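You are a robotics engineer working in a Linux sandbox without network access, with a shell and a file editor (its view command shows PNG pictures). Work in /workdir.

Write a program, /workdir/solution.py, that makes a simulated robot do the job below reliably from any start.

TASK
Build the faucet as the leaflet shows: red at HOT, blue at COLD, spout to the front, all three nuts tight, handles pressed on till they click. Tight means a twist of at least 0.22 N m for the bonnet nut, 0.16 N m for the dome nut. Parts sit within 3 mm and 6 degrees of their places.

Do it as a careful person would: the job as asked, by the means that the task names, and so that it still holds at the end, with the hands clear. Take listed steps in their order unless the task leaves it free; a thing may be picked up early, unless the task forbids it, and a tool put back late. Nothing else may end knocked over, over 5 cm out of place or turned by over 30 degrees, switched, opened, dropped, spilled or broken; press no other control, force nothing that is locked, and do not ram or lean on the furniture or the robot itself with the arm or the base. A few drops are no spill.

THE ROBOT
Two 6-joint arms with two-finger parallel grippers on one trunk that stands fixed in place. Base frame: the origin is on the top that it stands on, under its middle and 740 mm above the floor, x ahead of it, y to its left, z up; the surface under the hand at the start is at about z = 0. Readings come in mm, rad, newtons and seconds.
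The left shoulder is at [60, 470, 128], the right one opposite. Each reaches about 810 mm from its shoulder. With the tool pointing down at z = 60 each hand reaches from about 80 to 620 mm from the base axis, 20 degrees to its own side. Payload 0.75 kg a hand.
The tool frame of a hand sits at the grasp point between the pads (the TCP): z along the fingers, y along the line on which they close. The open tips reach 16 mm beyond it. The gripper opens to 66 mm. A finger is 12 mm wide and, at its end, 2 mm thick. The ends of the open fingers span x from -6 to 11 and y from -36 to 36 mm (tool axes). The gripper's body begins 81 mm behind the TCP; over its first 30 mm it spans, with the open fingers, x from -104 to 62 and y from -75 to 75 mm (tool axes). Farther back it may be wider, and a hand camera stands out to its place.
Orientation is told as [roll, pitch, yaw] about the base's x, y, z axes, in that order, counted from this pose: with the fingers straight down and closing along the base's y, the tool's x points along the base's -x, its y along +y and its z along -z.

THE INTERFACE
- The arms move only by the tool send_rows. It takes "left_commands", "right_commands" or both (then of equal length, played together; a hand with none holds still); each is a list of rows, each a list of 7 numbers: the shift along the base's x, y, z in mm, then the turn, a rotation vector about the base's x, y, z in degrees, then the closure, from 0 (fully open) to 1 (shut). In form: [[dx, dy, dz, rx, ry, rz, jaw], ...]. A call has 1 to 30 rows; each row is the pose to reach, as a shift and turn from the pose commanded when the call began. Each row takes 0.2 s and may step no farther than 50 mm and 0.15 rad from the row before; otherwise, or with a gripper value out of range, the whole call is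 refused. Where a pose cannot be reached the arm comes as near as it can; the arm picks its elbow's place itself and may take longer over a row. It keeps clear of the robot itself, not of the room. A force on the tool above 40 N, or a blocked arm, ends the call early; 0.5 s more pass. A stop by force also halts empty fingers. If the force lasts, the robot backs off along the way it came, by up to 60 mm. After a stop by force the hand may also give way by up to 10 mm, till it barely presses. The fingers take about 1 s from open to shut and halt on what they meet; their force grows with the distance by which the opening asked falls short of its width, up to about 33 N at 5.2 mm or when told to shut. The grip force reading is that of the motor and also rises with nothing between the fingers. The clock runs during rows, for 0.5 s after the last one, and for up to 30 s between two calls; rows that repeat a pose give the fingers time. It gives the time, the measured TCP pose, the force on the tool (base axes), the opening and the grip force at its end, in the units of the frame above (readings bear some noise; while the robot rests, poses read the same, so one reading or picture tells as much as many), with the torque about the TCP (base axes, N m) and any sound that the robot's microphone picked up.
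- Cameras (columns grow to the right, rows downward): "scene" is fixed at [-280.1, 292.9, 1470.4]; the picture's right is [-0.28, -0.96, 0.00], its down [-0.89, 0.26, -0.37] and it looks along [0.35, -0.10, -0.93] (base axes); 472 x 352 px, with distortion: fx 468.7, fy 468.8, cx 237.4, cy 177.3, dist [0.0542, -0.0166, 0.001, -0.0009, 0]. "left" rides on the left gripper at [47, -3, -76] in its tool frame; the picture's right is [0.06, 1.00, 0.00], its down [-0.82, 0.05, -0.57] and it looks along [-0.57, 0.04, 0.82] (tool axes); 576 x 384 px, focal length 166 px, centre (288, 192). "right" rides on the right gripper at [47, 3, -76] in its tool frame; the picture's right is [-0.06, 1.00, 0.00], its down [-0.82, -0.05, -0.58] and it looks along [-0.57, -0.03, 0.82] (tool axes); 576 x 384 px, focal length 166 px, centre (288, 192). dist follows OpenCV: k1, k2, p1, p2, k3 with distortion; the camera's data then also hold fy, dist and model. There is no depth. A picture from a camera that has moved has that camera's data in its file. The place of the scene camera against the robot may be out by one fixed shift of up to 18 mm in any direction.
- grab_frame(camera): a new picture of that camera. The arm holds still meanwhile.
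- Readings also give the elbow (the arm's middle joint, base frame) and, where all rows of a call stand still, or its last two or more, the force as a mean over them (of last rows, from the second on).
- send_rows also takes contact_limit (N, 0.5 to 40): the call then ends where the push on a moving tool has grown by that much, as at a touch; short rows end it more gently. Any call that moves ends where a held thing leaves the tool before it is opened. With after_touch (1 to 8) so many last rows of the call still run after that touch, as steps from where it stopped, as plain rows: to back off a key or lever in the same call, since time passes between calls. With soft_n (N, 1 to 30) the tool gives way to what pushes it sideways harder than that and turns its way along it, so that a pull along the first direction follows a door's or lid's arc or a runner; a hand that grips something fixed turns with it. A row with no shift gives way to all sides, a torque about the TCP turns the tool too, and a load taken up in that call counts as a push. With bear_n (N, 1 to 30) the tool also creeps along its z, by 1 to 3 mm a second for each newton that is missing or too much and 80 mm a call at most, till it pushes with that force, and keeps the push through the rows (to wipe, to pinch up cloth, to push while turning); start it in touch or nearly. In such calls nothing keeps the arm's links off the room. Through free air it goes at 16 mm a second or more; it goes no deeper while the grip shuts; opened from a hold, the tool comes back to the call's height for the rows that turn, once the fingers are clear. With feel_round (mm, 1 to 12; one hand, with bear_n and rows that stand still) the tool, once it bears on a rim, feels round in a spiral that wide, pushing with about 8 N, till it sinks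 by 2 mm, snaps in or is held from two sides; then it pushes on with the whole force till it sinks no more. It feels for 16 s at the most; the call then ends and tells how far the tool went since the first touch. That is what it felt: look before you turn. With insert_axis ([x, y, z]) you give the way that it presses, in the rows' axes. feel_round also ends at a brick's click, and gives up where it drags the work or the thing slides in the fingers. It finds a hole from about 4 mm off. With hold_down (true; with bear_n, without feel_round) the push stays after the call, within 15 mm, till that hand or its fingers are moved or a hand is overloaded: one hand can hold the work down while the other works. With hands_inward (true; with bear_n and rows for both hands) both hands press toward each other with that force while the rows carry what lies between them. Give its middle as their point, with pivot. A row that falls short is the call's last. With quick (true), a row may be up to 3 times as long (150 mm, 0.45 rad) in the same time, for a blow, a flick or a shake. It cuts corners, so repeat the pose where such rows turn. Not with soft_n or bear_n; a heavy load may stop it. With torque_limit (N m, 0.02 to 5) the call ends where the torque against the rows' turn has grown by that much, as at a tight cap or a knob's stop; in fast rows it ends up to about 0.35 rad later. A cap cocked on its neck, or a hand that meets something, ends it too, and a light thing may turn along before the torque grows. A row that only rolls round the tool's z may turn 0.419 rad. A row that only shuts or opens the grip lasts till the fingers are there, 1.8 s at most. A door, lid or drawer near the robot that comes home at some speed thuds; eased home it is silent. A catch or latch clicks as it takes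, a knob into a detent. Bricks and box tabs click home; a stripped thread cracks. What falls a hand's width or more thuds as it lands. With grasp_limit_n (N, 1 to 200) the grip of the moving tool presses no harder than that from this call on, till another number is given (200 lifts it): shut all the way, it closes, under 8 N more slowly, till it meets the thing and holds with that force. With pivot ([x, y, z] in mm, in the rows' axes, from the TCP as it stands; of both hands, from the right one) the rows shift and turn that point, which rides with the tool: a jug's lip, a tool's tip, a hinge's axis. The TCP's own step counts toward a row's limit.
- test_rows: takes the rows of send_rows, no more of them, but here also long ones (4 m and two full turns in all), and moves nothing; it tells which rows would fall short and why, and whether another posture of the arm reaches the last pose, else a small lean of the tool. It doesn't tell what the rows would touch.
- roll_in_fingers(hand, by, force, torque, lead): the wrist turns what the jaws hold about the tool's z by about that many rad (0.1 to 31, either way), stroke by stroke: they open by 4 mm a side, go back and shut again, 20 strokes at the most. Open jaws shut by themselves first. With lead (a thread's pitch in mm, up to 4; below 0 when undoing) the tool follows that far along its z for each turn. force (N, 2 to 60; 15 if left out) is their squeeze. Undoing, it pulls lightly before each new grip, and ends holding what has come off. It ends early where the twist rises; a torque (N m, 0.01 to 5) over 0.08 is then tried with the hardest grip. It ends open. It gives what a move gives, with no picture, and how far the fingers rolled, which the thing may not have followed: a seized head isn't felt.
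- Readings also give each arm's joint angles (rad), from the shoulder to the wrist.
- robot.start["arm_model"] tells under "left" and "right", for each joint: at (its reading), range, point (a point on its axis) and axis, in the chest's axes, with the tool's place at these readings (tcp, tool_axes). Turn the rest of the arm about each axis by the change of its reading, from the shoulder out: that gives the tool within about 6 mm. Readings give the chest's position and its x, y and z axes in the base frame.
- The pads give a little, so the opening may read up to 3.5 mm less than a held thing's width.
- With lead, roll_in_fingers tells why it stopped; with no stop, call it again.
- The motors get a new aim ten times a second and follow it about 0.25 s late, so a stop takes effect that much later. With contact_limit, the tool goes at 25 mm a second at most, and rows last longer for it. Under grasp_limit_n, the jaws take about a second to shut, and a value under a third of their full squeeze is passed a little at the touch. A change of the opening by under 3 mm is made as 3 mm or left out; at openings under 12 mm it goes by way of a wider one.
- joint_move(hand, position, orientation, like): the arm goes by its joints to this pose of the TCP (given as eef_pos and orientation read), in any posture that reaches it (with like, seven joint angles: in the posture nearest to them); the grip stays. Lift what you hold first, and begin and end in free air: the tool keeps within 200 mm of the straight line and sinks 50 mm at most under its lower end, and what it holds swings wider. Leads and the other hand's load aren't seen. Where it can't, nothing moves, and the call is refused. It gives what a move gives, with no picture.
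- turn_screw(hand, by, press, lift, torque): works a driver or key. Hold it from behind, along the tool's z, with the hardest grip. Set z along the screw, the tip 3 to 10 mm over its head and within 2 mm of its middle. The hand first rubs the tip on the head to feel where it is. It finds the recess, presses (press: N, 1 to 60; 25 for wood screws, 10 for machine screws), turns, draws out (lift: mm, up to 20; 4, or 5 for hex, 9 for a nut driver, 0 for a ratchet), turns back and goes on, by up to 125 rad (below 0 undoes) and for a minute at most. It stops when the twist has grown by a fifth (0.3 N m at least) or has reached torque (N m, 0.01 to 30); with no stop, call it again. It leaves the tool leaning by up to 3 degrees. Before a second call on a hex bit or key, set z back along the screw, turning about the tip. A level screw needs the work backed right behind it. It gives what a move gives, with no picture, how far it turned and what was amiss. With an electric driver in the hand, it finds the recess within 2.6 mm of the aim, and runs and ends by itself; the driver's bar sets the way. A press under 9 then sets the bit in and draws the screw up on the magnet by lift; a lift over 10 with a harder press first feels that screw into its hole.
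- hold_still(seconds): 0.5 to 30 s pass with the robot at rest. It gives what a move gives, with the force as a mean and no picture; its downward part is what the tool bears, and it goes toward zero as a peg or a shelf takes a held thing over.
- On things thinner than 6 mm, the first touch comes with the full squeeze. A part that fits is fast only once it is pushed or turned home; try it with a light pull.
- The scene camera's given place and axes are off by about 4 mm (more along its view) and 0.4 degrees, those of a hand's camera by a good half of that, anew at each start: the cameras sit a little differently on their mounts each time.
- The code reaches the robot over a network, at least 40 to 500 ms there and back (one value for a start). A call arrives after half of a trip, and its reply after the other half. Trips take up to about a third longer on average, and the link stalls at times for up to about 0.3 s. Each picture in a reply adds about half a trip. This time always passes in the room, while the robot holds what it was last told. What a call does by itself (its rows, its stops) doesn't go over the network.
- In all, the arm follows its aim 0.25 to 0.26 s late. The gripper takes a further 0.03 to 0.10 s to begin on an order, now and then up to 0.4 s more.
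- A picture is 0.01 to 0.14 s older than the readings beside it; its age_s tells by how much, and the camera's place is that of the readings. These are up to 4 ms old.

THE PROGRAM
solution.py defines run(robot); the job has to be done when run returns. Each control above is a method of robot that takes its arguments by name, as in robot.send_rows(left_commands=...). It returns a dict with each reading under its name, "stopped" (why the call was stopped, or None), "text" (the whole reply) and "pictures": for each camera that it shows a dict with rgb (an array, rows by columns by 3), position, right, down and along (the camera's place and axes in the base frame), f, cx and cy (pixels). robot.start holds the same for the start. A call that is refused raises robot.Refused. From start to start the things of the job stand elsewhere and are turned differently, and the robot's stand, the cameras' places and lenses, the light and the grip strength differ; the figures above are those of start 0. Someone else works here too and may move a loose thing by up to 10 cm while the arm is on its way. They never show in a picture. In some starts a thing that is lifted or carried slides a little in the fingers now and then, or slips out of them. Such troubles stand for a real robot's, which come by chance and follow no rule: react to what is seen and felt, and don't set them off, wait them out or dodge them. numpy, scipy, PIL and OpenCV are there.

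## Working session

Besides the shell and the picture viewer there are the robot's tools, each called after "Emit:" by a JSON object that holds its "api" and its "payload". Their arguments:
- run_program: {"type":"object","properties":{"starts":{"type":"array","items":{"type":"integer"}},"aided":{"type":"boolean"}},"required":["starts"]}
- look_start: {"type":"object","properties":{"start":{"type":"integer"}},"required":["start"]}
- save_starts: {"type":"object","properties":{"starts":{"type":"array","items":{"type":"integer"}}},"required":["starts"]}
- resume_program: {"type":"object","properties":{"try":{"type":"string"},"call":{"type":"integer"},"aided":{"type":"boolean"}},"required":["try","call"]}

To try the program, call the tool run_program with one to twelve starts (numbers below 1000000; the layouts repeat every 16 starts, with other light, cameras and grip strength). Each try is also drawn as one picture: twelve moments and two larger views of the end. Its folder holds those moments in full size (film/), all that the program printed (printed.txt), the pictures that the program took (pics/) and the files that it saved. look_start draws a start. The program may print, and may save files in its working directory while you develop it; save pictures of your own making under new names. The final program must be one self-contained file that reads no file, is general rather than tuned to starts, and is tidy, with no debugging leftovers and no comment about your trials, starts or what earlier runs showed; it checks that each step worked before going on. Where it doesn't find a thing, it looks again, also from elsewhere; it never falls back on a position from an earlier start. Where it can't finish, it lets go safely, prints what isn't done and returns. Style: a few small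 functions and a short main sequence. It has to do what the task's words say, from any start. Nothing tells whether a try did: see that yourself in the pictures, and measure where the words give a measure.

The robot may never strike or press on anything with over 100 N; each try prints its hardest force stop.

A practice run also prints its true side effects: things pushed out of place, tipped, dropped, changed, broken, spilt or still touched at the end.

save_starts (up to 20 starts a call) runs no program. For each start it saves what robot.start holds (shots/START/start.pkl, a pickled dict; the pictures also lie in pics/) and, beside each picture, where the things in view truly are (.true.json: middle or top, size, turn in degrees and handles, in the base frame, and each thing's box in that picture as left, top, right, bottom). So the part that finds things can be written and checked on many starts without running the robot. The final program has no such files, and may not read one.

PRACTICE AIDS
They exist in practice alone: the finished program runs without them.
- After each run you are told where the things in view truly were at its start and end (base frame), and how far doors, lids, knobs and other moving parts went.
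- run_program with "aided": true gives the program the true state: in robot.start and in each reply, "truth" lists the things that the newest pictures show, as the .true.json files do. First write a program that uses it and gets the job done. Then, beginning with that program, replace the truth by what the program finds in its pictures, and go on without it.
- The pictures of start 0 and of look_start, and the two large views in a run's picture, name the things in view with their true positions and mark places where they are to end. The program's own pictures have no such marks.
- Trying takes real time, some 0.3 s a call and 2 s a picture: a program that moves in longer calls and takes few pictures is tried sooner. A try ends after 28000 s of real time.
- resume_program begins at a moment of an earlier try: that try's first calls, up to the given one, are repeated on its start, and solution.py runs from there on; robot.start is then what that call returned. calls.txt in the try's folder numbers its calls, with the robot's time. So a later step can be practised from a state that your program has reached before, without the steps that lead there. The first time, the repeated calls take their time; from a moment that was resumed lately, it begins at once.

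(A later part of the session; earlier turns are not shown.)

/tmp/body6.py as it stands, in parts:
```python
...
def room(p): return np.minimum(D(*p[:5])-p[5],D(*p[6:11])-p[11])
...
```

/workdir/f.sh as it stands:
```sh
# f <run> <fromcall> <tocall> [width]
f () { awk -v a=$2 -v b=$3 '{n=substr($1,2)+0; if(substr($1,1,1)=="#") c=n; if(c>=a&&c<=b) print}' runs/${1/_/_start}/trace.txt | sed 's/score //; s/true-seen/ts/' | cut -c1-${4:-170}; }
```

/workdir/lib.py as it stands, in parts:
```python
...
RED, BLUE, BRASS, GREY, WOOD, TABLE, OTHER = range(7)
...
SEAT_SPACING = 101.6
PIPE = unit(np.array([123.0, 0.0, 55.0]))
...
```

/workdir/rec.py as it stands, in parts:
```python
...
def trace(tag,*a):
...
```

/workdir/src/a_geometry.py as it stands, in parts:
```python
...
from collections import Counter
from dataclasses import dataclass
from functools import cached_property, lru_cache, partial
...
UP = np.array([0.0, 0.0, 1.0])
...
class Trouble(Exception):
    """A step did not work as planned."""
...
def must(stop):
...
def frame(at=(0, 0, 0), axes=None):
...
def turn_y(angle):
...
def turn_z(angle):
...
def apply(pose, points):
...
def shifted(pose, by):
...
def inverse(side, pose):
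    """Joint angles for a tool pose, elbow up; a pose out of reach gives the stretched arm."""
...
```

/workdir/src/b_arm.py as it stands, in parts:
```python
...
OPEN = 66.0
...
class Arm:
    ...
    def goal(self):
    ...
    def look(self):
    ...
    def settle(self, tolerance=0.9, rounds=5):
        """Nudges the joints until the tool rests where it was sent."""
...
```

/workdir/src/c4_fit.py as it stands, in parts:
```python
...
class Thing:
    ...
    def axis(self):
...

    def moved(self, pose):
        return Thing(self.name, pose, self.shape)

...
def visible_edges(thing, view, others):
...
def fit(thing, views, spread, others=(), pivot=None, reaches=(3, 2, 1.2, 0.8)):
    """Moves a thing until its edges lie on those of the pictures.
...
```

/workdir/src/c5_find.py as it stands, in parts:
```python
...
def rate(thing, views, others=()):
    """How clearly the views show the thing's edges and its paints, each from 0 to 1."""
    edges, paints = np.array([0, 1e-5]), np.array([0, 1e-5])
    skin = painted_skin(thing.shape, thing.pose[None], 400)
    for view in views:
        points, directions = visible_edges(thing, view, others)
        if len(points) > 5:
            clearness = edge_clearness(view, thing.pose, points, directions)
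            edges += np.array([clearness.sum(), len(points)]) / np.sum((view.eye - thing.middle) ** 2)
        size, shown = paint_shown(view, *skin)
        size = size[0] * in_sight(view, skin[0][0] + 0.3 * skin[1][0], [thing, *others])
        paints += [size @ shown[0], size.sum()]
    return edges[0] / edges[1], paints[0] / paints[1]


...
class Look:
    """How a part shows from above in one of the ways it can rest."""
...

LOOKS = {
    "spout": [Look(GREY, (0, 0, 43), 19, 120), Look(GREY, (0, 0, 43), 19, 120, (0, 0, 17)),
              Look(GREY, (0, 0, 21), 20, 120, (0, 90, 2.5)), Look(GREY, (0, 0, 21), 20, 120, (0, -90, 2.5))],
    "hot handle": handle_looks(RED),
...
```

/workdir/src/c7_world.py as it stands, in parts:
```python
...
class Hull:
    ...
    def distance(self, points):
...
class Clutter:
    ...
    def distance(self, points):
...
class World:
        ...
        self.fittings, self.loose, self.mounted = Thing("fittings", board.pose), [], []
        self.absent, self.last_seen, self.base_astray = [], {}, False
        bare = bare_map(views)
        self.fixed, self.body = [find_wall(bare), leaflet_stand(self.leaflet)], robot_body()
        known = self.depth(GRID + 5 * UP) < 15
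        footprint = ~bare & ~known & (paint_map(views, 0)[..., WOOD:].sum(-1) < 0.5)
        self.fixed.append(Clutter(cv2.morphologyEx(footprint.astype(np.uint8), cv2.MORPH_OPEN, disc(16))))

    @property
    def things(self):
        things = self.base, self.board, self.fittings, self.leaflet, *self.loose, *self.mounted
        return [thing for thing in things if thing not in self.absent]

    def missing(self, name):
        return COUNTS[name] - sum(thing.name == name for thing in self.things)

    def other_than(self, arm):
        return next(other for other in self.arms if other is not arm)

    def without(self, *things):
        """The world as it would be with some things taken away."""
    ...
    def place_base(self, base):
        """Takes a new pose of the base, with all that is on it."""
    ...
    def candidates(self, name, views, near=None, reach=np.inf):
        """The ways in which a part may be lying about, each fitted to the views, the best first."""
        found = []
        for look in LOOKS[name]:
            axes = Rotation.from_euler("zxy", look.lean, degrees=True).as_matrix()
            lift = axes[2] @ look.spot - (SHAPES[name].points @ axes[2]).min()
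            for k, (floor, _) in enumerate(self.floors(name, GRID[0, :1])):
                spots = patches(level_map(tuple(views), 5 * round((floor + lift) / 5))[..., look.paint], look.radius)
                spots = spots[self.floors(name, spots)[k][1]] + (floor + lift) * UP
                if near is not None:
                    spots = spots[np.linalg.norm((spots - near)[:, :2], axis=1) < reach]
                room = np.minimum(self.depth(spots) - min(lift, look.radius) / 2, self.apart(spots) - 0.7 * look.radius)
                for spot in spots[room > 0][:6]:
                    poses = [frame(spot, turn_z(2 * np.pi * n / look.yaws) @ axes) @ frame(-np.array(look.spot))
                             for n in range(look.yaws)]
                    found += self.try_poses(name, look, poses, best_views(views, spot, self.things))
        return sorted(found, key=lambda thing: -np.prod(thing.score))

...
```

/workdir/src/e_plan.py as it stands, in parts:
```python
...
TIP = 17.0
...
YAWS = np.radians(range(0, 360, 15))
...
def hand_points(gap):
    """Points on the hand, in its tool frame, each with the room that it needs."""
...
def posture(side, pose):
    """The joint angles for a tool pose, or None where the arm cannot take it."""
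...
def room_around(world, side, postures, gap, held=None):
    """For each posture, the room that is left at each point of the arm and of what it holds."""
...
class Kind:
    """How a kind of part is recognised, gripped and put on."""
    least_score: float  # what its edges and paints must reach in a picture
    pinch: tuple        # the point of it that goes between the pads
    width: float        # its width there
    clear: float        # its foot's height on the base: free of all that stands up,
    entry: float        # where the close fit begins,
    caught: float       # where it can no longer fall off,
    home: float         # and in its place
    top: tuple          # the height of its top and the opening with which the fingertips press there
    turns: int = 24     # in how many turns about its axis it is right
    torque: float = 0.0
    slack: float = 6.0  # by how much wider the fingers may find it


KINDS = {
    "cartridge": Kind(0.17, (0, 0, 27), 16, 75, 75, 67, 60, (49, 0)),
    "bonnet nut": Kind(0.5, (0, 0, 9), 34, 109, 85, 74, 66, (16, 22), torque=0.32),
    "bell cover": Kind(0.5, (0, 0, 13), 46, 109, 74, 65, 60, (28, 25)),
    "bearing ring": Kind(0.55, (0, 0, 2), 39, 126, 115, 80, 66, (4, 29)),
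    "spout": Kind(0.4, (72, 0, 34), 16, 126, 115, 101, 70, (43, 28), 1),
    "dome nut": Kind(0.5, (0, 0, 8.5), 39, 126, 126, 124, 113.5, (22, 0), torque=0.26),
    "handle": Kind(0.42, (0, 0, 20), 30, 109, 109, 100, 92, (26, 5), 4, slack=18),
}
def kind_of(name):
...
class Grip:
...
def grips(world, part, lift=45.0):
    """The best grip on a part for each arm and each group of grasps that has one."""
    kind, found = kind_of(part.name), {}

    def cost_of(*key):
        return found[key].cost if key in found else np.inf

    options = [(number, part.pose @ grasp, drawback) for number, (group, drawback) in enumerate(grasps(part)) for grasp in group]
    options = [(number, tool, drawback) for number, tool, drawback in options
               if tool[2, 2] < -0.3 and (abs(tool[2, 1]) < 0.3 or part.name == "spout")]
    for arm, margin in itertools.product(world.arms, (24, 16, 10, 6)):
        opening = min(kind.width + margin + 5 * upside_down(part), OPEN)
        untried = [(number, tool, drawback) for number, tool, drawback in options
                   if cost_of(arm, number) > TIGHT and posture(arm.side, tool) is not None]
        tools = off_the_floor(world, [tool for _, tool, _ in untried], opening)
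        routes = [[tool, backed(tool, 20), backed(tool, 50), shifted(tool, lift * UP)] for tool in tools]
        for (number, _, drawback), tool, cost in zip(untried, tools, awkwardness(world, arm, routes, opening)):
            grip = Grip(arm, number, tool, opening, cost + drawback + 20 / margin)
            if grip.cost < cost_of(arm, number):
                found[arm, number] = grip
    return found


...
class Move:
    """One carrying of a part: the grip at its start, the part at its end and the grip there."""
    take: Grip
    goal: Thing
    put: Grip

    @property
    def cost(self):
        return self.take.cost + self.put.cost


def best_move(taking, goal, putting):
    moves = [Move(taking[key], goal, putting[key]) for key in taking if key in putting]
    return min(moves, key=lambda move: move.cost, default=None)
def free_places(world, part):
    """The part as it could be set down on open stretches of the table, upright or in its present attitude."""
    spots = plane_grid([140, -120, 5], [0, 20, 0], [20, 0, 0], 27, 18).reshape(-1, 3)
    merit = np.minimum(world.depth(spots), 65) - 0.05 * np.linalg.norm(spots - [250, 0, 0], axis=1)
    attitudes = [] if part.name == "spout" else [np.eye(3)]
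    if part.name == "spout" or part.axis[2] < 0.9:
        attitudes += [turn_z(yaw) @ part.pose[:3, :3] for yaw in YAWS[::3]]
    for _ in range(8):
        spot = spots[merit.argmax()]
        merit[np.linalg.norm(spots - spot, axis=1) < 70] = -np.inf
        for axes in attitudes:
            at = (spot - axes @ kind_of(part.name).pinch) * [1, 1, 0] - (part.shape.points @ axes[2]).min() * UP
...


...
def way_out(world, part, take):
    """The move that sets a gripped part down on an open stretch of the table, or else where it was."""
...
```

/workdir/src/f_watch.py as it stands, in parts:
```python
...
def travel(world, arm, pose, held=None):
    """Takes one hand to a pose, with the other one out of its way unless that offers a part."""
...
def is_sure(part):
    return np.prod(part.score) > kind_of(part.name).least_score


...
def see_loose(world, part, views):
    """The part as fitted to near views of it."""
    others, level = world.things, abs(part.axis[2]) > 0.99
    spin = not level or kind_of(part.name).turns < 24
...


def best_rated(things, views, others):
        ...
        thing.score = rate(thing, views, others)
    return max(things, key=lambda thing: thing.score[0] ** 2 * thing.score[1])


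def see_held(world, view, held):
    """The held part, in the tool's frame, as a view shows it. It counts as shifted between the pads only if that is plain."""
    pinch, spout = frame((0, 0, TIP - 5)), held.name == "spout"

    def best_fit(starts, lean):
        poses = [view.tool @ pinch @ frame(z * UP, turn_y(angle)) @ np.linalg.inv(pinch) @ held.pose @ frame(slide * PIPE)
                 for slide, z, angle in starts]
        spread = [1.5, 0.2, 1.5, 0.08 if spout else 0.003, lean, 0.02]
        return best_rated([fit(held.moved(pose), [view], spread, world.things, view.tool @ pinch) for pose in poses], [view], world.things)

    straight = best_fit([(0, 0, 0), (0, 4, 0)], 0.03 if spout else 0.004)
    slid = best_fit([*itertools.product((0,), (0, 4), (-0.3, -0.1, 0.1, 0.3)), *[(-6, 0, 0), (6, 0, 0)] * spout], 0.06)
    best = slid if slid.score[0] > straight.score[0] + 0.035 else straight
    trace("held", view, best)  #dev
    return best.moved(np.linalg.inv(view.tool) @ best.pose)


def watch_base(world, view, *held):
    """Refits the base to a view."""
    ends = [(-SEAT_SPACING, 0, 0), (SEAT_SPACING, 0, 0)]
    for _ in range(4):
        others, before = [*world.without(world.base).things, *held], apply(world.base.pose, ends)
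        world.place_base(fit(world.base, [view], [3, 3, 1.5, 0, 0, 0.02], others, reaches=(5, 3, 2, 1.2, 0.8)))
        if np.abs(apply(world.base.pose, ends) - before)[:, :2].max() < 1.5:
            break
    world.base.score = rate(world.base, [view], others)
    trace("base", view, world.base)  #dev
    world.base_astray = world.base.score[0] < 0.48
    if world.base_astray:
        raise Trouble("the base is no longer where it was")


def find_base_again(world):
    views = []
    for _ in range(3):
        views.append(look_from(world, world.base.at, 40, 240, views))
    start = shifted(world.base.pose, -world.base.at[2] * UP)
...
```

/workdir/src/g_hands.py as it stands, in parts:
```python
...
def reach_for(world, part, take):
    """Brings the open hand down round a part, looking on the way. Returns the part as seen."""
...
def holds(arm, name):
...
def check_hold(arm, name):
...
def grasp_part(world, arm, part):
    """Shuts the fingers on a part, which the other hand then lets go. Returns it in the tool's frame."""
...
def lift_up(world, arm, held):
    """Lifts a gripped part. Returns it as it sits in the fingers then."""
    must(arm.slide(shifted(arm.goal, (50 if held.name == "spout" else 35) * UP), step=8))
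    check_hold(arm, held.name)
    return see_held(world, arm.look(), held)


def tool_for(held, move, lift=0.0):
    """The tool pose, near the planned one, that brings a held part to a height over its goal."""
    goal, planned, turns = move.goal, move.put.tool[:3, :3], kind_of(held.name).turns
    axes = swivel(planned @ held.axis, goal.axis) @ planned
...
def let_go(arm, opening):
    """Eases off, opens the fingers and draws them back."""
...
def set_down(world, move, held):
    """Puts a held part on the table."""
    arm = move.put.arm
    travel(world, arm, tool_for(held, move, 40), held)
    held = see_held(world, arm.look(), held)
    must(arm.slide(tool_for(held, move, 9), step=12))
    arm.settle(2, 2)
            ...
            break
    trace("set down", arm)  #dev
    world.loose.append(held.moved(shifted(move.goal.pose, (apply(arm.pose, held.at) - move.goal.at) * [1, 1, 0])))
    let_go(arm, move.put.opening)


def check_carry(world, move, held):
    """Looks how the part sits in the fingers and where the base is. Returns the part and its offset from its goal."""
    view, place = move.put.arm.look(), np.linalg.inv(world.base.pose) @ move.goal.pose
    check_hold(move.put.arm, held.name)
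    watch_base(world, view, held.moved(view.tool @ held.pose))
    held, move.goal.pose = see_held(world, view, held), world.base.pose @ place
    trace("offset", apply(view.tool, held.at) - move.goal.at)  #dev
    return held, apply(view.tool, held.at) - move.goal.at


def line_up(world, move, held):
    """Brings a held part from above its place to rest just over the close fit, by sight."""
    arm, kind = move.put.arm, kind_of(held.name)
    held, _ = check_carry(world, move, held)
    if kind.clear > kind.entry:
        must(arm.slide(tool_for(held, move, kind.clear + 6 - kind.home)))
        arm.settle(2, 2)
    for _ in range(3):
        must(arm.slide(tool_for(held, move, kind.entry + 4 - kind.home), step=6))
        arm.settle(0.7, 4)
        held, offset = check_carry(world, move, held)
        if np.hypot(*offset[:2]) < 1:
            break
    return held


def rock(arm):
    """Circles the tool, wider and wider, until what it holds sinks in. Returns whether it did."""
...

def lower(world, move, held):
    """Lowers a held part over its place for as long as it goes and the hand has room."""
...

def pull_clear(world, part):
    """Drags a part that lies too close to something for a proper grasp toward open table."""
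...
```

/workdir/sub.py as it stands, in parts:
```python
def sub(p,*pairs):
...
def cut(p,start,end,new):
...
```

```bash
cd /workdir; cat mkworld.py plantest.py mock.py; ls runs | tail -30; ls cal
```

```text
from off import *
import sys
for s in map(int,sys.argv[1:]):
    arms,views=tourviews(s)
    T=[Thing(n,p) for n,p in pickle.load(open(f'/workdir/cal/things{s}.pkl','rb'))]
    W=World([],views,T[0],T[1]); W.loose=T[4:]
    pickle.dump(W,open(f'/workdir/cal/world{s}.pkl','wb'))
from off import *
import sys,time
ORDER=[('hot cartridge',-1),('cold cartridge',1),('bonnet nut',-1),('bonnet nut',1),('bell cover',-1),('bell cover',1),('bearing ring',0),('spout',0),('dome nut',0),('hot handle',-1),('cold handle',1)]
class A: 
    def __init__(s,side): s.side=side; s.setbacks=[]
for s in map(int,sys.argv[1:]):
    W=pickle.load(open(f'/workdir/cal/world{s}.pkl','rb')); W.arms=[A('left'),A('right')]; out=[]; t0=time.time()
    for name,k in ORDER:
        kind=kind_of(name); goal=Thing(name,W.base.pose@frame((k*SEAT_SPACING,0,kind.home),turn_z(-np.pi/2)))
        p=max([p for p in W.loose if p.name==name],key=lambda p:p.at[1])
        o=''.join(w[0] for w in name.split())
        for leg in range(3):
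            m=plan_move(W,p,goal)
            if not m: o+=' --'; break
            tl=[np.degrees(tilt(-g.tool[:3,2])) for g in (m.take,m.put)]
            o+=f' {m.take.arm.side[0]}{m.cost:.0f}'+('/%.0f,%.0f'%tuple(tl) if max(tl)>3 else '')
            if m.goal is goal: break
            W=W.without(p).holding(m.goal); p=m.goal; o+='>%d,%d'%tuple(p.at[:2])
        out.append(o); W=W.without(p); W.mounted.append(goal)
    print(s,'|'.join(out),'%.0fs'%(time.time()-t0),flush=True)
"""ideal robot without vision: smoke test of the motion code"""
import sys,pickle,numpy as np,time,solution as S
from solution import *
from tools import load
class Mock:
    class Refused(Exception): pass
    def __init__(s,n):
        s.start=load(n); s.r={k:v for k,v in s.start.items() if k!='pictures'}; s.t=0; s.calls=0; s.pics=0; s.name=None; s.turn=0
        s.cmd={a:hand_pose(s.r[a+'_eef_pos'],0,0,0) for a in('left','right')}; s.minroom=(99,)
    def send_rows(s,left_commands=None,right_commands=None,torque_limit=None):
        a='left' if left_commands else 'right'; rows=left_commands or right_commands; assert 1<=len(rows)<=30
        p0=prev=s.cmd[a]; stop=None
        for r in rows:
            p=frame(p0[:3,3]+r[:3],turn(np.radians(r[3:6]))@p0[:3,:3])
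            assert np.linalg.norm((p-prev)[:3,3])<=50 and angle_between(p,prev)<=.15 and 0<=r[6]<=1
            q=inverse(a,p); assert np.all(q>JOINT_LOW-.11) and np.all(q<JOINT_HIGH+.11),q
            if torque_limit: s.turn+=angle_between(p,prev)
            prev=p
            if torque_limit and s.turn>19: stop='torque'; break
        s.cmd[a]=p; m=forward(a,inverse(a,p)+droop(inverse(a,p)))
        s.r[a+'_eef_pos']=m[:3,3]; s.r[a+'_orientation']=Rotation.from_matrix(m[:3,:3]@DOWN).as_euler('xyz')
        s.r[a+'_finger_gap']=66*(1-r[6]) if r[6]<1 or not s.name else kind_of(s.name).width-2
        if r[6]<1 and s.turn>19: s.turn=0
        s.r[a+'_ft_torque']=[0,0,.4*(s.turn>19)]
        s.t+=len(rows)*.2+.7; s.calls+=1
        return dict(s.r,stopped=stop,text="",heard="snap")
    def grab_frame(s,camera):
        m=hand_pose(s.r[camera+'_eef_pos'],*np.degrees(s.r[camera+'_orientation']))@s.mount[camera]; s.pics+=1
        return dict(pictures={camera:dict(s.start['pictures'][camera],position=m[:3,3],right=m[:3,0],down=m[:3,1],along=m[:3,2])})
def good(t): t=t.moved(t.pose.copy()); t.score=(1,1); return t
def survey_(arms,rise):
    W=pickle.load(open(f'/workdir/cal/world{n}.pkl','rb')); W.arms=arms; W.base_astray=False; M.mount={a.side:a.mount for a in arms}
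    for a in arms: a.swing(inverse(a.side,PARKED[a.side]))
    return W
def inspect_(w,p):
    look_from(w,p.at+15*UP,50,75); t=good(p); c=seen[id(p)]=seen.get(id(p),0)+1
    if c==1: t.pose[2,3]+=5*(kind_of(p.name).torque>0 or p.name=='spout')
    if c==3 and p.name=='spout': t.pose=t.pose@frame(axes=turn_z(.2))
    return t
def sl(w,p,v): M.name=p.name; return good(p)
S.survey=survey_; S.see_loose=sl; S.see_held=lambda w,v,h:h; S.watch_base=lambda *a:0; S.inspect=inspect_
S.trace=lambda tag,*a:print(tag,end=' ') if tag=='drag' else None
for n in map(int,sys.argv[1:]):
    M=Mock(n); seen={}; t0=time.time(); S.run(M); print(n,'sim %.0f calls %d pics %d cpu %.0f'%(M.t,M.calls,M.pics,time.time()-t0),flush=True)
019_start47
020_start0
021_start48
021_start51
021_start53
021_start54
021_start55
021_start56
021_start57
021_start58
021_start59
021_start61
021_start62
021_start63
022_start12
022_start3
022_start5
022_start8
023_start48
023_start56
023_start64
023_start66
023_start68
023_start70
023_start71
023_start73
023_start74
023_start75
023_start78
023_start79
cal0.pkl
cal1.pkl
cal10.pkl
cal11.pkl
cal12.pkl
cal13.pkl
cal14.pkl
cal15.pkl
cal2.pkl
cal3.pkl
cal4.pkl
cal5.pkl
cal6.pkl
cal7.pkl
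cal8.pkl
cal9.pkl
things0.pkl
things1.pkl
things10.pkl
things11.pkl
things12.pkl
things13.pkl
things14.pkl
things15.pkl
things2.pkl
things3.pkl
things4.pkl
things5.pkl
things6.pkl
things7.pkl
things8.pkl
things9.pkl
world0.pkl
world1.pkl
world10.pkl
world11.pkl
world12.pkl
world13.pkl
world14.pkl
world15.pkl
world2.pkl
world3.pkl
world4.pkl
world5.pkl
world6.pkl
world7.pkl
world8.pkl
world9.pkl
```

```bash
cd /workdir && rm -rf bak/src8 && cp -r src bak/src8 && cat /tmp/sp.py; ./py /tmp/sp.py 021 023 2>&1 | cut -c1-200 | tail -40; . ./f.sh; grep -n "move: spout" runs/023_start74/trace.txt
```

```text
import re,glob,sys,numpy as np
np.set_printoptions(precision=1,suppress=True,linewidth=200)
def vec(s): return np.array(s.split(),float)
for f in sorted(sum((glob.glob(f'runs/{p}*/trace.txt') for p in sys.argv[1:]),[])):
    L=open(f).read().split('\n'); last=None; out=[]
    for i,l in enumerate(L):
        m=re.match(r'#(\d+) held: spout \[(.*?)\] tilt (\S+) yaw (\S+) .* hand \[(.*?)\]',l)
        if m and i+1<len(L) and 'offset' in L[i+1]:
            off=vec(re.search(r'\[(.*?)\]',L[i+1])[1]); y=np.radians(float(m[4])); u=np.array([np.cos(y),np.sin(y)])
            cur=(off[:2]@u, off[:2]@[-u[1],u[0]], off[2]+70, float(m[3]), m[1])
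            if 'lower' in L[i-2] or 'rock' in L[i-2]: out.append('#%s rad %+.1f tan %+.1f -> z %.0f tilt %.0f'%(last[4],*last[:2],*cur[2:4]))
            last=cur
    print(f.split('/')[1],' | '.join(out))
021_start48 
021_start51 #411 rad +0.1 tan +0.3 -> z 97 tilt 1
021_start53 #402 rad -0.6 tan -0.2 -> z 98 tilt 2
021_start54 #566 rad -0.8 tan -1.8 -> z 96 tilt 1
021_start55 #402 rad -0.1 tan +0.0 -> z 95 tilt 1
021_start56 
021_start57 #400 rad -0.7 tan +0.2 -> z 102 tilt 8
021_start58 #419 rad +0.5 tan +0.0 -> z 98 tilt 3
021_start59 #377 rad +0.6 tan +0.5 -> z 95 tilt 1
021_start61 #392 rad +0.3 tan +0.6 -> z 96 tilt 2
021_start62 #459 rad -1.0 tan -0.0 -> z 94 tilt 1
021_start63 #423 rad -0.3 tan -0.1 -> z 96 tilt 1
023_start48 #528 rad -0.9 tan +0.4 -> z 92 tilt 0
023_start56 #386 rad +0.4 tan -0.1 -> z 94 tilt 1
023_start64 #426 rad -1.5 tan -0.3 -> z 95 tilt 3
023_start66 #387 rad +0.6 tan -0.3 -> z 94 tilt 1
023_start68 #409 rad -0.6 tan +0.0 -> z 95 tilt 4
023_start70 #512 rad +2.0 tan -1.5 -> z 97 tilt 1
023_start71 #397 rad -0.1 tan +0.2 -> z 94 tilt 1
023_start73 
023_start74 #393 rad -0.8 tan +0.1 -> z 114 tilt 15
023_start75 #378 rad +0.5 tan -0.2 -> z 95 tilt 1
023_start78 #462 rad -0.3 tan -0.5 -> z 97 tilt 3
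023_start79 #425 rad +0.6 tan +0.2 -> z 95 tilt 0
222:#376 move: spout left cost 5.3 at [381.5 505.5  53.9] to [220.2 154.   69.8] tilts 0 0 cpu 103
268:#472 move: spout left cost 9.0 at [230.1  14.8  42.1] to [220.  153.9  70. ] tilts 0 0 cpu 164
296:#522 move: spout right cost 4.0 at [239.3   0.4  34. ] to [168.3  -6.5  -0. ] tilts 0 0 cpu 235
```

```bash
cd /workdir && . ./f.sh; f 023_74 376 470 190
```

```text
#376 base: base [220.2 154.   -0.2] tilt 0 yaw 175.4 0.75/0.90 ts [ -2.2   1.  -19.3] foot 0 tilt 0 yaw 175
#376 inspect: bearing ring [220.4 154.   65.8] tilt 0 yaw 85.4 0.79/0.92 ts [-2.4  1.   0.2] foot 66 tilt 0 yaw -1

#376 move: spout left cost 5.3 at [381.5 505.5  53.9] to [220.2 154.   69.8] tilts 0 0 cpu 103
#378 loose: spout [453.5 510.1  11.2] tilt 0 yaw -176.8 0.76/0.96 ts [-2.8 -0.9  1.6] foot 12 tilt 0 yaw -86
#380 loose: spout [454.5 510.   10.4] tilt 0 yaw -176.8 0.76/0.97 ts [-3.8 -0.9  2.4] foot 12 tilt 0 yaw -86
#383 shut: [382.3 504.7  52.6] miss [-0.4 -1.2  0.2] F [1.5 0.6 5.5] Tz -0.05 q6 0.06 gap 16.8
#385 held: spout [454.  511.4  60.1] tilt 1 yaw -176.0 0.79/0.99 hand [-72.6   0.5  41.4] ts [-4.  -0.4  1.4] foot 61 tilt 0 yaw -86
#387 base: base [219.8 153.    0.4] tilt 0 yaw 175.3 0.71/0.49 ts [ -1.8   2.  -19.9] foot 0 tilt 0 yaw 175
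#387 held: spout [220.8 153.1 140.3] tilt 1 yaw 84.7 0.79/0.86 hand [-71.8   1.1  40.8] ts [-2.2  2.4  0.5] foot 138 tilt 1 yaw 175
#387 offset: [ 1.   0.1 69.9]
#393 base: base [220.  153.1   0.4] tilt 0 yaw 175.3 0.75/0.66 ts [ -2.    1.9 -19.9] foot 0 tilt 0 yaw 175
#393 held: spout [219.9 152.4 119.5] tilt 1 yaw 85.8 0.81/0.87 hand [-72.1   1.2  40.6] ts [-2.8  1.7  1. ] foot 115 tilt 2 yaw 176
#393 offset: [-0.2 -0.8 49.2]
#394 lower: [226.8 224.6 156.5] miss [ 0.7 -0.6  0.9] F [ 0.4 -0.7  0.6] Tz 0.00 q6 0.70 gap 16.8
#395 lower: [226.5 224.7 153.6] miss [ 0.4 -0.4  1. ] F [ 1.6 -1.8  0.6] Tz 0.00 q6 0.70 gap 16.8
#396 lower: [226.5 224.8 151.8] miss [ 0.4 -0.4  2.2] F [0.5 1.2 1.4] Tz 0.00 q6 0.70 gap 16.8
#397 lower: [227.5 225.8 148.6] miss [1.4 0.6 2. ] F [-0.3  0.7  1.3] Tz -0.08 q6 0.71 gap 16.8
#398 lower: [227.9 227.8 143.7] miss [1.8 2.6 1.5] F [0.7 5.4 3. ] Tz -0.03 q6 0.71 gap 16.8
#399 lower: [228.2 229.2 139.3] miss [2.1 4.  1.5] F [-0.1  7.3  4. ] Tz -0.01 q6 0.71 gap 16.8
#400 lower: [228.1 230.3 134.6] miss [2.  5.2 1.1] F [0.6 6.9 3.8] Tz -0.09 q6 0.71 gap 16.8
#401 base: base [219.5 153.2   0.9] tilt 0 yaw 175.3 0.71/0.50 ts [ -1.5   1.8 -20.4] foot 0 tilt 0 yaw 175
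#401 held: spout [221.1 152.5 114.4] tilt 15 yaw 85.1 0.77/1.00 hand [-77.8  -0.   19.9] ts [-1.9  1.7 -0.8] foot 59 tilt 16 yaw 175
#401 offset: [ 1.6 -0.7 43.5]
#403 base: base [219.6 153.2   0.4] tilt 0 yaw 175.3 0.73/0.66 ts [ -1.6   1.8 -19.9] foot 0 tilt 0 yaw 175
#403 held: spout [218.7 146.9 142.1] tilt 16 yaw 85.2 0.79/0.99 hand [-78.4  -0.2  19.4] ts [-1.6  2.1 -0.1] foot 84 tilt 17 yaw 175
#403 offset: [-0.9 -6.2 71.6]
#407 base: base [219.3 153.4   0.4] tilt 0 yaw 175.4 0.63/0.36 ts [ -1.3   1.6 -19.9] foot 0 tilt 0 yaw 175
#407 held: spout [219.5 153.1 120.1] tilt 1 yaw 85.3 0.77/0.98 hand [-77.8  -0.4  19.1] ts [-2.2  1.8 -0.3] foot 115 tilt 2 yaw 175
#407 offset: [ 0.3 -0.3 49.7]
#408 lower: [225.8 222.9 154.4] miss [ 0.7 -0.1 -0.4] F [ 0.1 -1.   0.7] Tz 0.00 q6 0.55 gap 16.8
#409 lower: [225.8 222.7 153.4] miss [ 0.7 -0.3  1.6] F [ 0.8 -1.1  0.5] Tz 0.05 q6 0.55 gap 16.8
#410 lower: [225.9 222.8 150. ] miss [ 0.9 -0.1  1.2] F [0.1 0.6 0.7] Tz 0.06 q6 0.55 gap 16.8
#411 lower: [225.9 223.9 148. ] miss [0.9 1.  2.2] F [-0.2  1.7  2.9] Tz 0.02 q6 0.55 gap 16.8
#412 lower: [226.3 225.4 143.6] miss [1.3 2.5 2.1] F [-0.2  4.6  5.2] Tz 0.02 q6 0.55 gap 16.8
#413 lower: [226.3 226.9 139.5] miss [1.3 4.  2.5] F [-0.7  6.5  4.4] Tz -0.01 q6 0.54 gap 16.8
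#414 lower: [226.9 228.2 134.1] miss [1.8 5.2 1.4] F [-1.9  8.3  4.4] Tz -0.11 q6 0.55 gap 16.8
#415 base: base [220.9 153.2   1. ] tilt 0 yaw 175.5 0.37/0.32 ts [ -2.9   1.8 -20.5] foot 0 tilt 0 yaw 175
#417 held: spout [218.8 152.4 129. ] tilt 6 yaw 85.2 0.51/0.91 hand [-77.7  -0.8  18.6] ts [-2.6  0.1  3.1] foot 89 tilt 18 yaw 175
#419 held: spout [299.5 -52.9  71.4] tilt 21 yaw 137.5 0.61/0.86 hand [-74.7  -0.3  -6.9] ts [ 0.2 -2.5 12.2] foot 22 tilt 13 yaw -132
#420  !! left hand out of reach, approached as far as the arm can: row 3 (row 3: joint 5 at its end (1 is at the shoulder); short by 5.0 mm and 0.052 rad)
#420 mishap: spout left hand out of reach, approached as far as the arm can
#431 found: spout none [([215.0, 29.0, 30.0], 12)]
#433 found: spout none [([215.0, 29.0, 30.0], 12)]
```

```bash
cd /workdir && cat > /tmp/e1.py <<'EOF'
from sub import *
# scores
sub('c4_fit.py','''    def moved(self, pose):''','''    @property
    def merit(self):
        return self.score[0] ** 2 * self.score[1]

    def moved(self, pose):''')
sub('c5_find.py','edges, paints = np.array([0, 1e-5]), np.array([0, 1e-5])','edges, paints = np.array([0, 4e-5]), np.array([0, 1e-5])',
 '''Look(GREY, (0, 0, 43), 19, 120), Look(GREY, (0, 0, 43), 19, 120, (0, 0, 17)),
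''','''*(Look(GREY, (0, 0, 43), 19, 120, (0, 0, nod)) for nod in (0, SPOUT_NOD, 17)),
''','''LOOKS = {''','''SPOUT_NOD = 12.5  # degrees by which the spout leans when it stands on its hub and its nozzle
LOOKS = {''')
sub('c7_world.py','key=lambda thing: -np.prod(thing.score))','key=lambda thing: -thing.merit)')
sub('f_watch.py','return np.prod(part.score) > kind_of(part.name).least_score','return part.merit > kind_of(part.name).least_merit',
 'key=lambda thing: thing.score[0] ** 2 * thing.score[1])','key=lambda thing: thing.merit)',
 'others, level = world.things, abs(part.axis[2]) > 0.99','others, level = world.things, abs(part.axis[2]) > 0.99 and part.name != "spout"')
sub('e_plan.py','least_score: float  #','least_merit: float  #','Kind(0.17,','Kind(0.12,','"bonnet nut": Kind(0.5,','"bonnet nut": Kind(0.33,',
 '"bell cover": Kind(0.5,','"bell cover": Kind(0.34,','Kind(0.55,','Kind(0.5,','Kind(0.4,','Kind(0.3,','"dome nut": Kind(0.5,','"dome nut": Kind(0.36,','Kind(0.42,','Kind(0.25,',
 '''    attitudes = [] if part.name == "spout" else [np.eye(3)]
    if part.name == "spout" or part.axis[2] < 0.9:
        attitudes += [turn_z(yaw) @ part.pose[:3, :3] for yaw in YAWS[::3]]
''','''    attitudes = [turn_z(yaw) @ part.pose[:3, :3] for yaw in YAWS[::3] if part.axis[2] < 0.9]
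    if part.name != "spout":
        attitudes.append(np.eye(3))
    attitudes = attitudes or [turn_z(yaw) @ turn_y(np.radians(SPOUT_NOD)) for yaw in YAWS[::3]]
''',
 '''            grip = Grip(arm, number, tool, opening, cost + drawback + 20 / margin)
''','''            nip = max(4 - world.fittings.distance(apply(tool, hand_points(kind.width)[:12, :3])).min(), 0)
            grip = Grip(arm, number, tool, opening, cost + drawback + 2 * nip + 20 / margin)
''',
 '''    put: Grip

''','''    put: Grip
    dip: float = 0.0

    @property
    def aim(self):
        """The goal, tipped down about the pinch: the spout swivels up from there to its post's middle as it meets the rim."""
        return self.goal.moved(self.goal.pose @ frame((self.dip * kind_of(self.goal.name).pinch[2], 0, 0), turn_y(-self.dip)))

''')
cut('f_watch.py','def see_held','def find_base_again','''def see_held(world, view, held):
    """Refits a held part's pose in the tool's frame to a view. It counts as shifted between the pads only if that is plain."""
    pinch, spout = frame((0, 0, TIP - 5)), held.name == "spout"

    def best_fit(starts, lean):
        poses = [view.tool @ pinch @ frame(z * UP, turn_y(angle)) @ np.linalg.inv(pinch) @ held.pose @ frame(slide * PIPE)
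                 for slide, z, angle in starts]
        spread = [1.5, 0.2, 1.5, 0.08 if spout else 0.003, lean, 0.02]
        return best_rated([fit(held.moved(pose), [view], spread, world.things, view.tool @ pinch) for pose in poses], [view], world.things)

    straight = best_fit([(0, 0, 0), (0, 4, 0)], 0.03 if spout else 0.004)
    slid = best_fit([*itertools.product((0,), (0, 4), (-0.3, -0.1, 0.1, 0.3)), *[(-6, 0, 0), (6, 0, 0)] * spout], 0.06)
    best = slid if slid.score[0] > straight.score[0] + 0.035 else straight
    trace("held", view, best)  #dev
    held.pose = np.linalg.inv(view.tool) @ best.pose


def watch_base(world, view, *held):
    """Refits the base to a view. A poor fit is undone; with much of the base in sight, it means that the base has been moved."""
    ends, start = [(-SEAT_SPACING, 0, 0), (SEAT_SPACING, 0, 0)], world.base.pose
    others = [*world.without(world.base).things, *held]
    for _ in range(4):
        before = apply(world.base.pose, ends)
        world.place_base(fit(world.base, [view], [3, 3, 1.5, 0, 0, 0.02], others, reaches=(5, 3, 2, 1.2, 0.8)))
        if np.abs(apply(world.base.pose, ends) - before)[:, :2].max() < 1.5:
            break
    world.base.score = rate(world.base, [view], others)
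    trace("base", view, world.base)  #dev
    if world.base.score[0] < 0.48:
        world.place_base(world.base.moved(start))
        if len(visible_edges(world.base, view, others)[0]) > 250:
            world.base_astray = True
            raise Trouble("the base is no longer where it was")


''')
sub('g_hands.py','''    """Lifts a gripped part. Returns it as it sits in the fingers then."""''','''    """Lifts a gripped part and looks how it sits in the fingers."""''',
'''    return see_held(world, arm.look(), held)


def tool_for''','''    see_held(world, arm.look(), held)


def tool_for''','goal, planned, turns = move.goal,','goal, planned, turns = move.aim,',
'''    """Puts a held part on the table."""
    arm = move.put.arm
    travel(world, arm, tool_for(held, move, 40), held)
    held = see_held(world, arm.look(), held)
''','''    """Puts a held part on the table: as planned or, if the arm cannot turn it that way, as it hangs in the fingers."""
    arm = move.put.arm
    if any(posture(arm.side, tool_for(held, move, lift)) is None for lift in (40, 0)):
        pose = move.put.tool @ held.pose
        move.goal = held.moved(shifted(pose, -apply(pose, held.shape.points)[:, 2].min() * UP))
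    travel(world, arm, tool_for(held, move, 40), held)
    check_hold(arm, held.name)
    see_held(world, arm.look(), held)
''',
'''            break
    trace("set down", arm)  #dev
''','''            break
    trace("set down", arm)  #dev
    check_hold(arm, held.name)
''')
cut('g_hands.py','def check_carry','def rock','''def check_carry(world, move, held):
    """Looks how the part sits in the fingers and where the base is. Returns the part's offset from its aim."""
    view, place = move.put.arm.look(), np.linalg.inv(world.base.pose) @ move.goal.pose
    check_hold(move.put.arm, held.name)
    watch_base(world, view, held.moved(view.tool @ held.pose))
    see_held(world, view, held)
    move.goal.pose = world.base.pose @ place
    trace("offset", apply(view.tool, held.at) - move.aim.at)  #dev
    return apply(view.tool, held.at) - move.aim.at


def line_up(world, move, held):
    """Brings a held part from above its place to rest just over the close fit, by sight."""
    arm, kind = move.put.arm, kind_of(held.name)
    check_carry(world, move, held)
    if kind.clear > kind.entry:
        must(arm.slide(tool_for(held, move, kind.clear + 6 - kind.home)))
        arm.settle(2, 2)
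    for _ in range(3):
        must(arm.slide(tool_for(held, move, kind.entry + 4 - kind.home), step=6))
        arm.settle(0.7, 4)
        if np.hypot(*check_carry(world, move, held)[:2]) < 1:
            break


''')
cut('g_hands.py','def lower','def pull_clear','''def has_swivelled(world, arm, spout):
    """Whether the held spout's hub is seen to stay behind as the hand goes down."""
    see_held(world, arm.look(), spout)
    return (arm.pose @ spout.pose)[2, 0] < -0.1


def lower(world, move, held):
    """Lowers a held part over its place for as long as it goes and the hand has room."""
    arm, kind, spout = move.put.arm, kind_of(held.name), held.name == "spout"
    lifts = [*np.arange(kind.entry - kind.home, max(kind.entry - kind.home - 10, 0), -3.0)]
    lowest, gap, home = kind.caught - kind.home - 10 if spout else 0, arm.gap, tool_for(held, move)
    for lift in (*lifts, *np.linspace(lifts[-1], lowest, int((lifts[-1] - lowest) / 6) + 2)[1:]):
        pose = shifted(home, lift * UP)
        if kind.home + lift < kind.caught - 4 and room_around(world, arm.side, [inverse(arm.side, pose)], arm.gap).min() < -1:
            break
        must(arm.slide(pose, step=2))
        trace("lower", arm)  #dev
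        if abs(arm.gap - gap) > 1 or (spout and has_swivelled(world, arm, held)):
            break
        if arm.lag > 3.5 and (kind.home + lift + arm.lag < kind.caught + 0.5 or not rock(arm)):
            break


def put_on(world, move, held):
    """Puts a held part on the base, and lets go once it is caught there."""
    arm, kind, spout = move.put.arm, kind_of(held.name), held.name == "spout"
    travel(world, arm, tool_for(held, move, kind.clear + 16 - kind.home), held)
    for attempt in range(4):
        move.dip = (0.04 + 0.015 * attempt) * spout
        line_up(world, move, held)
        lower(world, move, held)
        offset = check_carry(world, move, held)
        if kind.home + offset[2] < kind.caught + 1.5 and np.hypot(*offset[:2]) < (8 if spout else 3):
            world.mounted.append(move.goal)
            return let_go(arm, move.put.opening)
        must(arm.slide(shifted(arm.goal, (kind.clear + 14 - kind.home - offset[2] + arm.lag) * UP), step=5))
    raise Trouble("it does not go on")


def hand_over(world, move, held, receive):
    """Offers a held part to the other hand, which takes it and stands it on the table."""
    arm, grasp = move.put.arm, np.linalg.inv(move.goal.pose) @ receive.tool
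    travel(world, arm, move.put.tool, held)
    check_hold(arm, held.name)
    see_held(world, arm.look(), held)
    part = held.moved(arm.pose @ held.pose)
    receive.tool = part.pose @ grasp
    onward = way_out(world, part, receive)
    if onward.goal is part:
        raise Trouble("there is no place to stand it")
    world.loose.append(part)
    try:
        carry(world, part, onward, set_down)
    finally:
        world.loose[:] = [thing for thing in world.loose if thing is not part]


def put_aside(world, part, take, held):
    """Frees the hand of a part after a mishap: on open table if it can, or else on whatever is under it."""
    arm = take.arm
    for _ in range(3):
        if holds(arm, part.name):
            arm.setbacks.append(arm.pose)
            arm.slide(shifted(arm.goal, 30 * UP), step=6)
            see_held(world, arm.look(), held)
            with suppress(Trouble):
                set_down(world, way_out(world, part, take), held)
    if holds(arm, part.name):
        arm.slide(shifted(arm.goal, -apply(arm.goal @ held.pose, held.shape.points)[:, 2].min() * UP), step=5, contact_limit=8)


def carry(world, part, move, deliver):
    """Picks a part up and has it delivered. After a mishap the hand is left empty."""
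    arm, held = move.take.arm, None
    part = reach_for(world, part, move.take)
    try:
        held = grasp_part(world, arm, part)
        lift_up(world, arm, held)
        deliver(world, move, held)
    except Trouble:
        if held and holds(arm, part.name):
            put_aside(world, part, move.take, held)
        elif arm.shut and deliver is put_on and np.hypot(*(arm.pose - move.put.tool)[:2, 3]) < 30:
            world.mounted.append(move.goal)
        if arm.shut:
            world.last_seen[part.name] = arm.pose[:3, 3]
            let_go(arm, min(max(move.take.opening, arm.gap + 8), OPEN))
        raise


''')
sub('a_geometry.py','from dataclasses import','from contextlib import suppress\nfrom dataclasses import')
EOF
./py /tmp/e1.py && ./build.sh rec.py && grep -n "np.prod" src/* ; cat off.py tools.py | head -90
```

```text
src/f_watch.py:167:        if np.prod(seen.score) > 0.55 or (part.name != "bearing ring" and seen.score[0] > hidden_edges(seen, view, others) + 0.08):
"""offline helpers: rebuild Views from a run's log"""
from lib import *
from tools import *
np.set_printoptions(precision=1,suppress=True,linewidth=200)
class FakeRobot:
    def __init__(s,start): s.start=start
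def replay(run):
    D=pickle.load(open(f'/workdir/runs/{run}/log.pkl','rb'))
    rb=FakeRobot(D['start']); arms={s:Arm(rb,s) for s in('left','right')}
    for n in D['notes']:
        if n[1]=='errors':
            arms[n[2]].errors=n[3]
            if len(n)>4: arms[n[2]].mount=n[4]
    tags={n[0]-1:n[3] for n in D['notes'] if n[1]=='view'}
    views=[]; files=iter(sorted((p for p in glob.glob(f'/workdir/runs/{run}/pics/*.png') if int(p.split('/')[-1].split('_')[0])>0),key=lambda p:int(p.split('/')[-1].split('_')[0])))
    for i,(name,kw,r) in enumerate(D['log']):
        if name=='grab_frame':
            p=r['pictures'][kw['camera']]
            if p['rgb'] is None: p['rgb']=np.ascontiguousarray(cv2.imread(next(files))[...,::-1])
            if kw['camera']=='scene': continue
            a=arms[kw['camera']]; v=View(a,r['pictures'][a.side]); v.tag=tags.get(i,''); v.call=i+1; v.truth=r.get('truth'); views.append(v)
        elif name!='test_rows':
            for a in arms.values(): a.reply=r
    for a in arms.values():
        vs=[v for v in views if v.arm is a][:len(TOURS[a.side])]
        if vs: a.table_tint=table_tint(vs); a.white=white_level(vs)
    return D,arms,views
def crop(v,P,half,size=400,img=None):
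    """undistorted virtual-camera crop centred on point P, upright; half = half width in mm"""
    P=np.array(P,float); z=unit(P-v.eye); x=unit(np.cross(z,UP)) if abs(z[2])<0.97 else unit(np.cross(z,-v.camera[:3,1])); y=np.cross(z,x)
    g=np.linspace(-half,half,size); G=P+g[None,:,None]*x+g[:,None,None]*y
    px=v.project(G).astype(np.float32)
    im=cv2.remap(v.rgb if img is None else img,px[...,0],px[...,1],cv2.INTER_CUBIC)
    def to(Q):
        d=np.asarray(Q,float)-v.eye; d=d*((P-v.eye)@z/(d@z))[...,None]+v.eye-P
        return (np.stack([d@x,d@y],-1)+half)/(2*half)*(size-1)
    return im,to
def overlay(v,shape,pose,P,half,size=450,col=(0,255,0)):
    im,to=crop(v,P,half,size); im=im.copy()
    eye=apply(np.linalg.inv(pose),v.eye); p,d=shape.edges(eye,1.5)
    st=np.geomspace(1.2,120,22); vis=(shape.distance(p[:,None]+unit(eye-p)[:,None]*st[:,None]).min(1)>-0.25)&(shape.distance(p)>-.4)
    for x,y in to(apply(pose,p[vis])): cv2.circle(im,(int(round(x)),int(round(y))),0,col,-1); cv2.circle(im,(int(round(x))+1,int(round(y))),0,col,-1)
    return im
TOURLOG={int(p.split('start')[1])%16:p.split('/')[-1] for p in glob.glob('/workdir/runs/00[89]_start*')}
def true_pose(t):
    n={'faucet base':'base','swivel spout':'spout'}.get(t['name'],t['name'])
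    if n not in SHAPES: return None
    c=t['centre']; z=t['foot_top_z'][0]; a=turn_z(np.radians(t['yaw']))
    if n=='spout':
        a=turn_z(np.radians(t['yaw']-90)); return Thing(n,frame(np.array([c[0],c[1],z])-a@[91,0,0],a))
    return Thing(n,frame([c[0],c[1],z],a))
COLS=np.array([(255,0,0),(0,0,255),(255,210,0),(170,170,170),(0,170,0),(70,30,0)],np.float32)
def paintim(p): return np.clip(p@COLS,0,255).astype(np.uint8)
def tourviews(s):
    D,arms,views=replay(TOURLOG[s])
    for a,(e,m) in zip((arms['left'],arms['right']),pickle.load(open(f'/workdir/cal/cal{s}.pkl','rb'))): a.errors=e; a.mount=m
    for v in views: v.locate()
    return arms,views
import pickle, json, glob, numpy as np, cv2
def load(s): return pickle.load(open(f'/workdir/shots/{s}/start.pkl','rb'))
def truth(s):
    out=[]
    for c in ('scene','left','right'):
        for t in json.load(open(f'/workdir/shots/{s}/pics/000_{c}.true.json'))['things']:
            if not any(o['name']==t['name'] and o['centre']==t['centre'] for o in out): out.append(t)
    return out
def save(name,rgb): cv2.imwrite(f'/workdir/v/{name}.png',np.ascontiguousarray(rgb[...,::-1]))
def sheet(ims,cols,scale=1):
    ims=[cv2.resize(i,None,fx=scale,fy=scale,interpolation=cv2.INTER_CUBIC) if scale!=1 else i for i in ims]
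    h=max(i.shape[0] for i in ims); w=max(i.shape[1] for i in ims)
    rows=(len(ims)+cols-1)//cols
    o=np.zeros((rows*h,cols*w,3),np.uint8)
    for k,i in enumerate(ims):
        o[k//cols*h:k//cols*h+i.shape[0],k%cols*w:k%cols*w+i.shape[1]]=i
    return o
def proj(c,P):
    d=np.asarray(P,float)-c['position']
    x=d@c['right'];y=d@c['down'];z=d@c['along']
    x=x/z;y=y/z
    if 'dist' in c:
        k1,k2,p1,p2,k3=c['dist'];r=x*x+y*y;s=1+k1*r+k2*r*r+k3*r**3
        x,y=x*s+2*p1*x*y+p2*(r+2*x*x),y*s+p1*(r+2*y*y)+2*p2*x*y
    return np.stack([c['cx']+c['f']*x,c['cy']+c.get('fy',c['f'])*y],-1)
def topview(c,z=0,x0=-150,x1=800,y0=-400,y1=800,res=2):
    X,Y=np.meshgrid(np.arange(x1,x0,-res),np.arange(y1,y0,-res),indexing='ij')
    uv=proj(c,np.stack([X,Y,X*0+z],-1)).astype(np.float32)
    return cv2.remap(c['rgb'],uv[...,0],uv[...,1],cv2.INTER_CUBIC)
```

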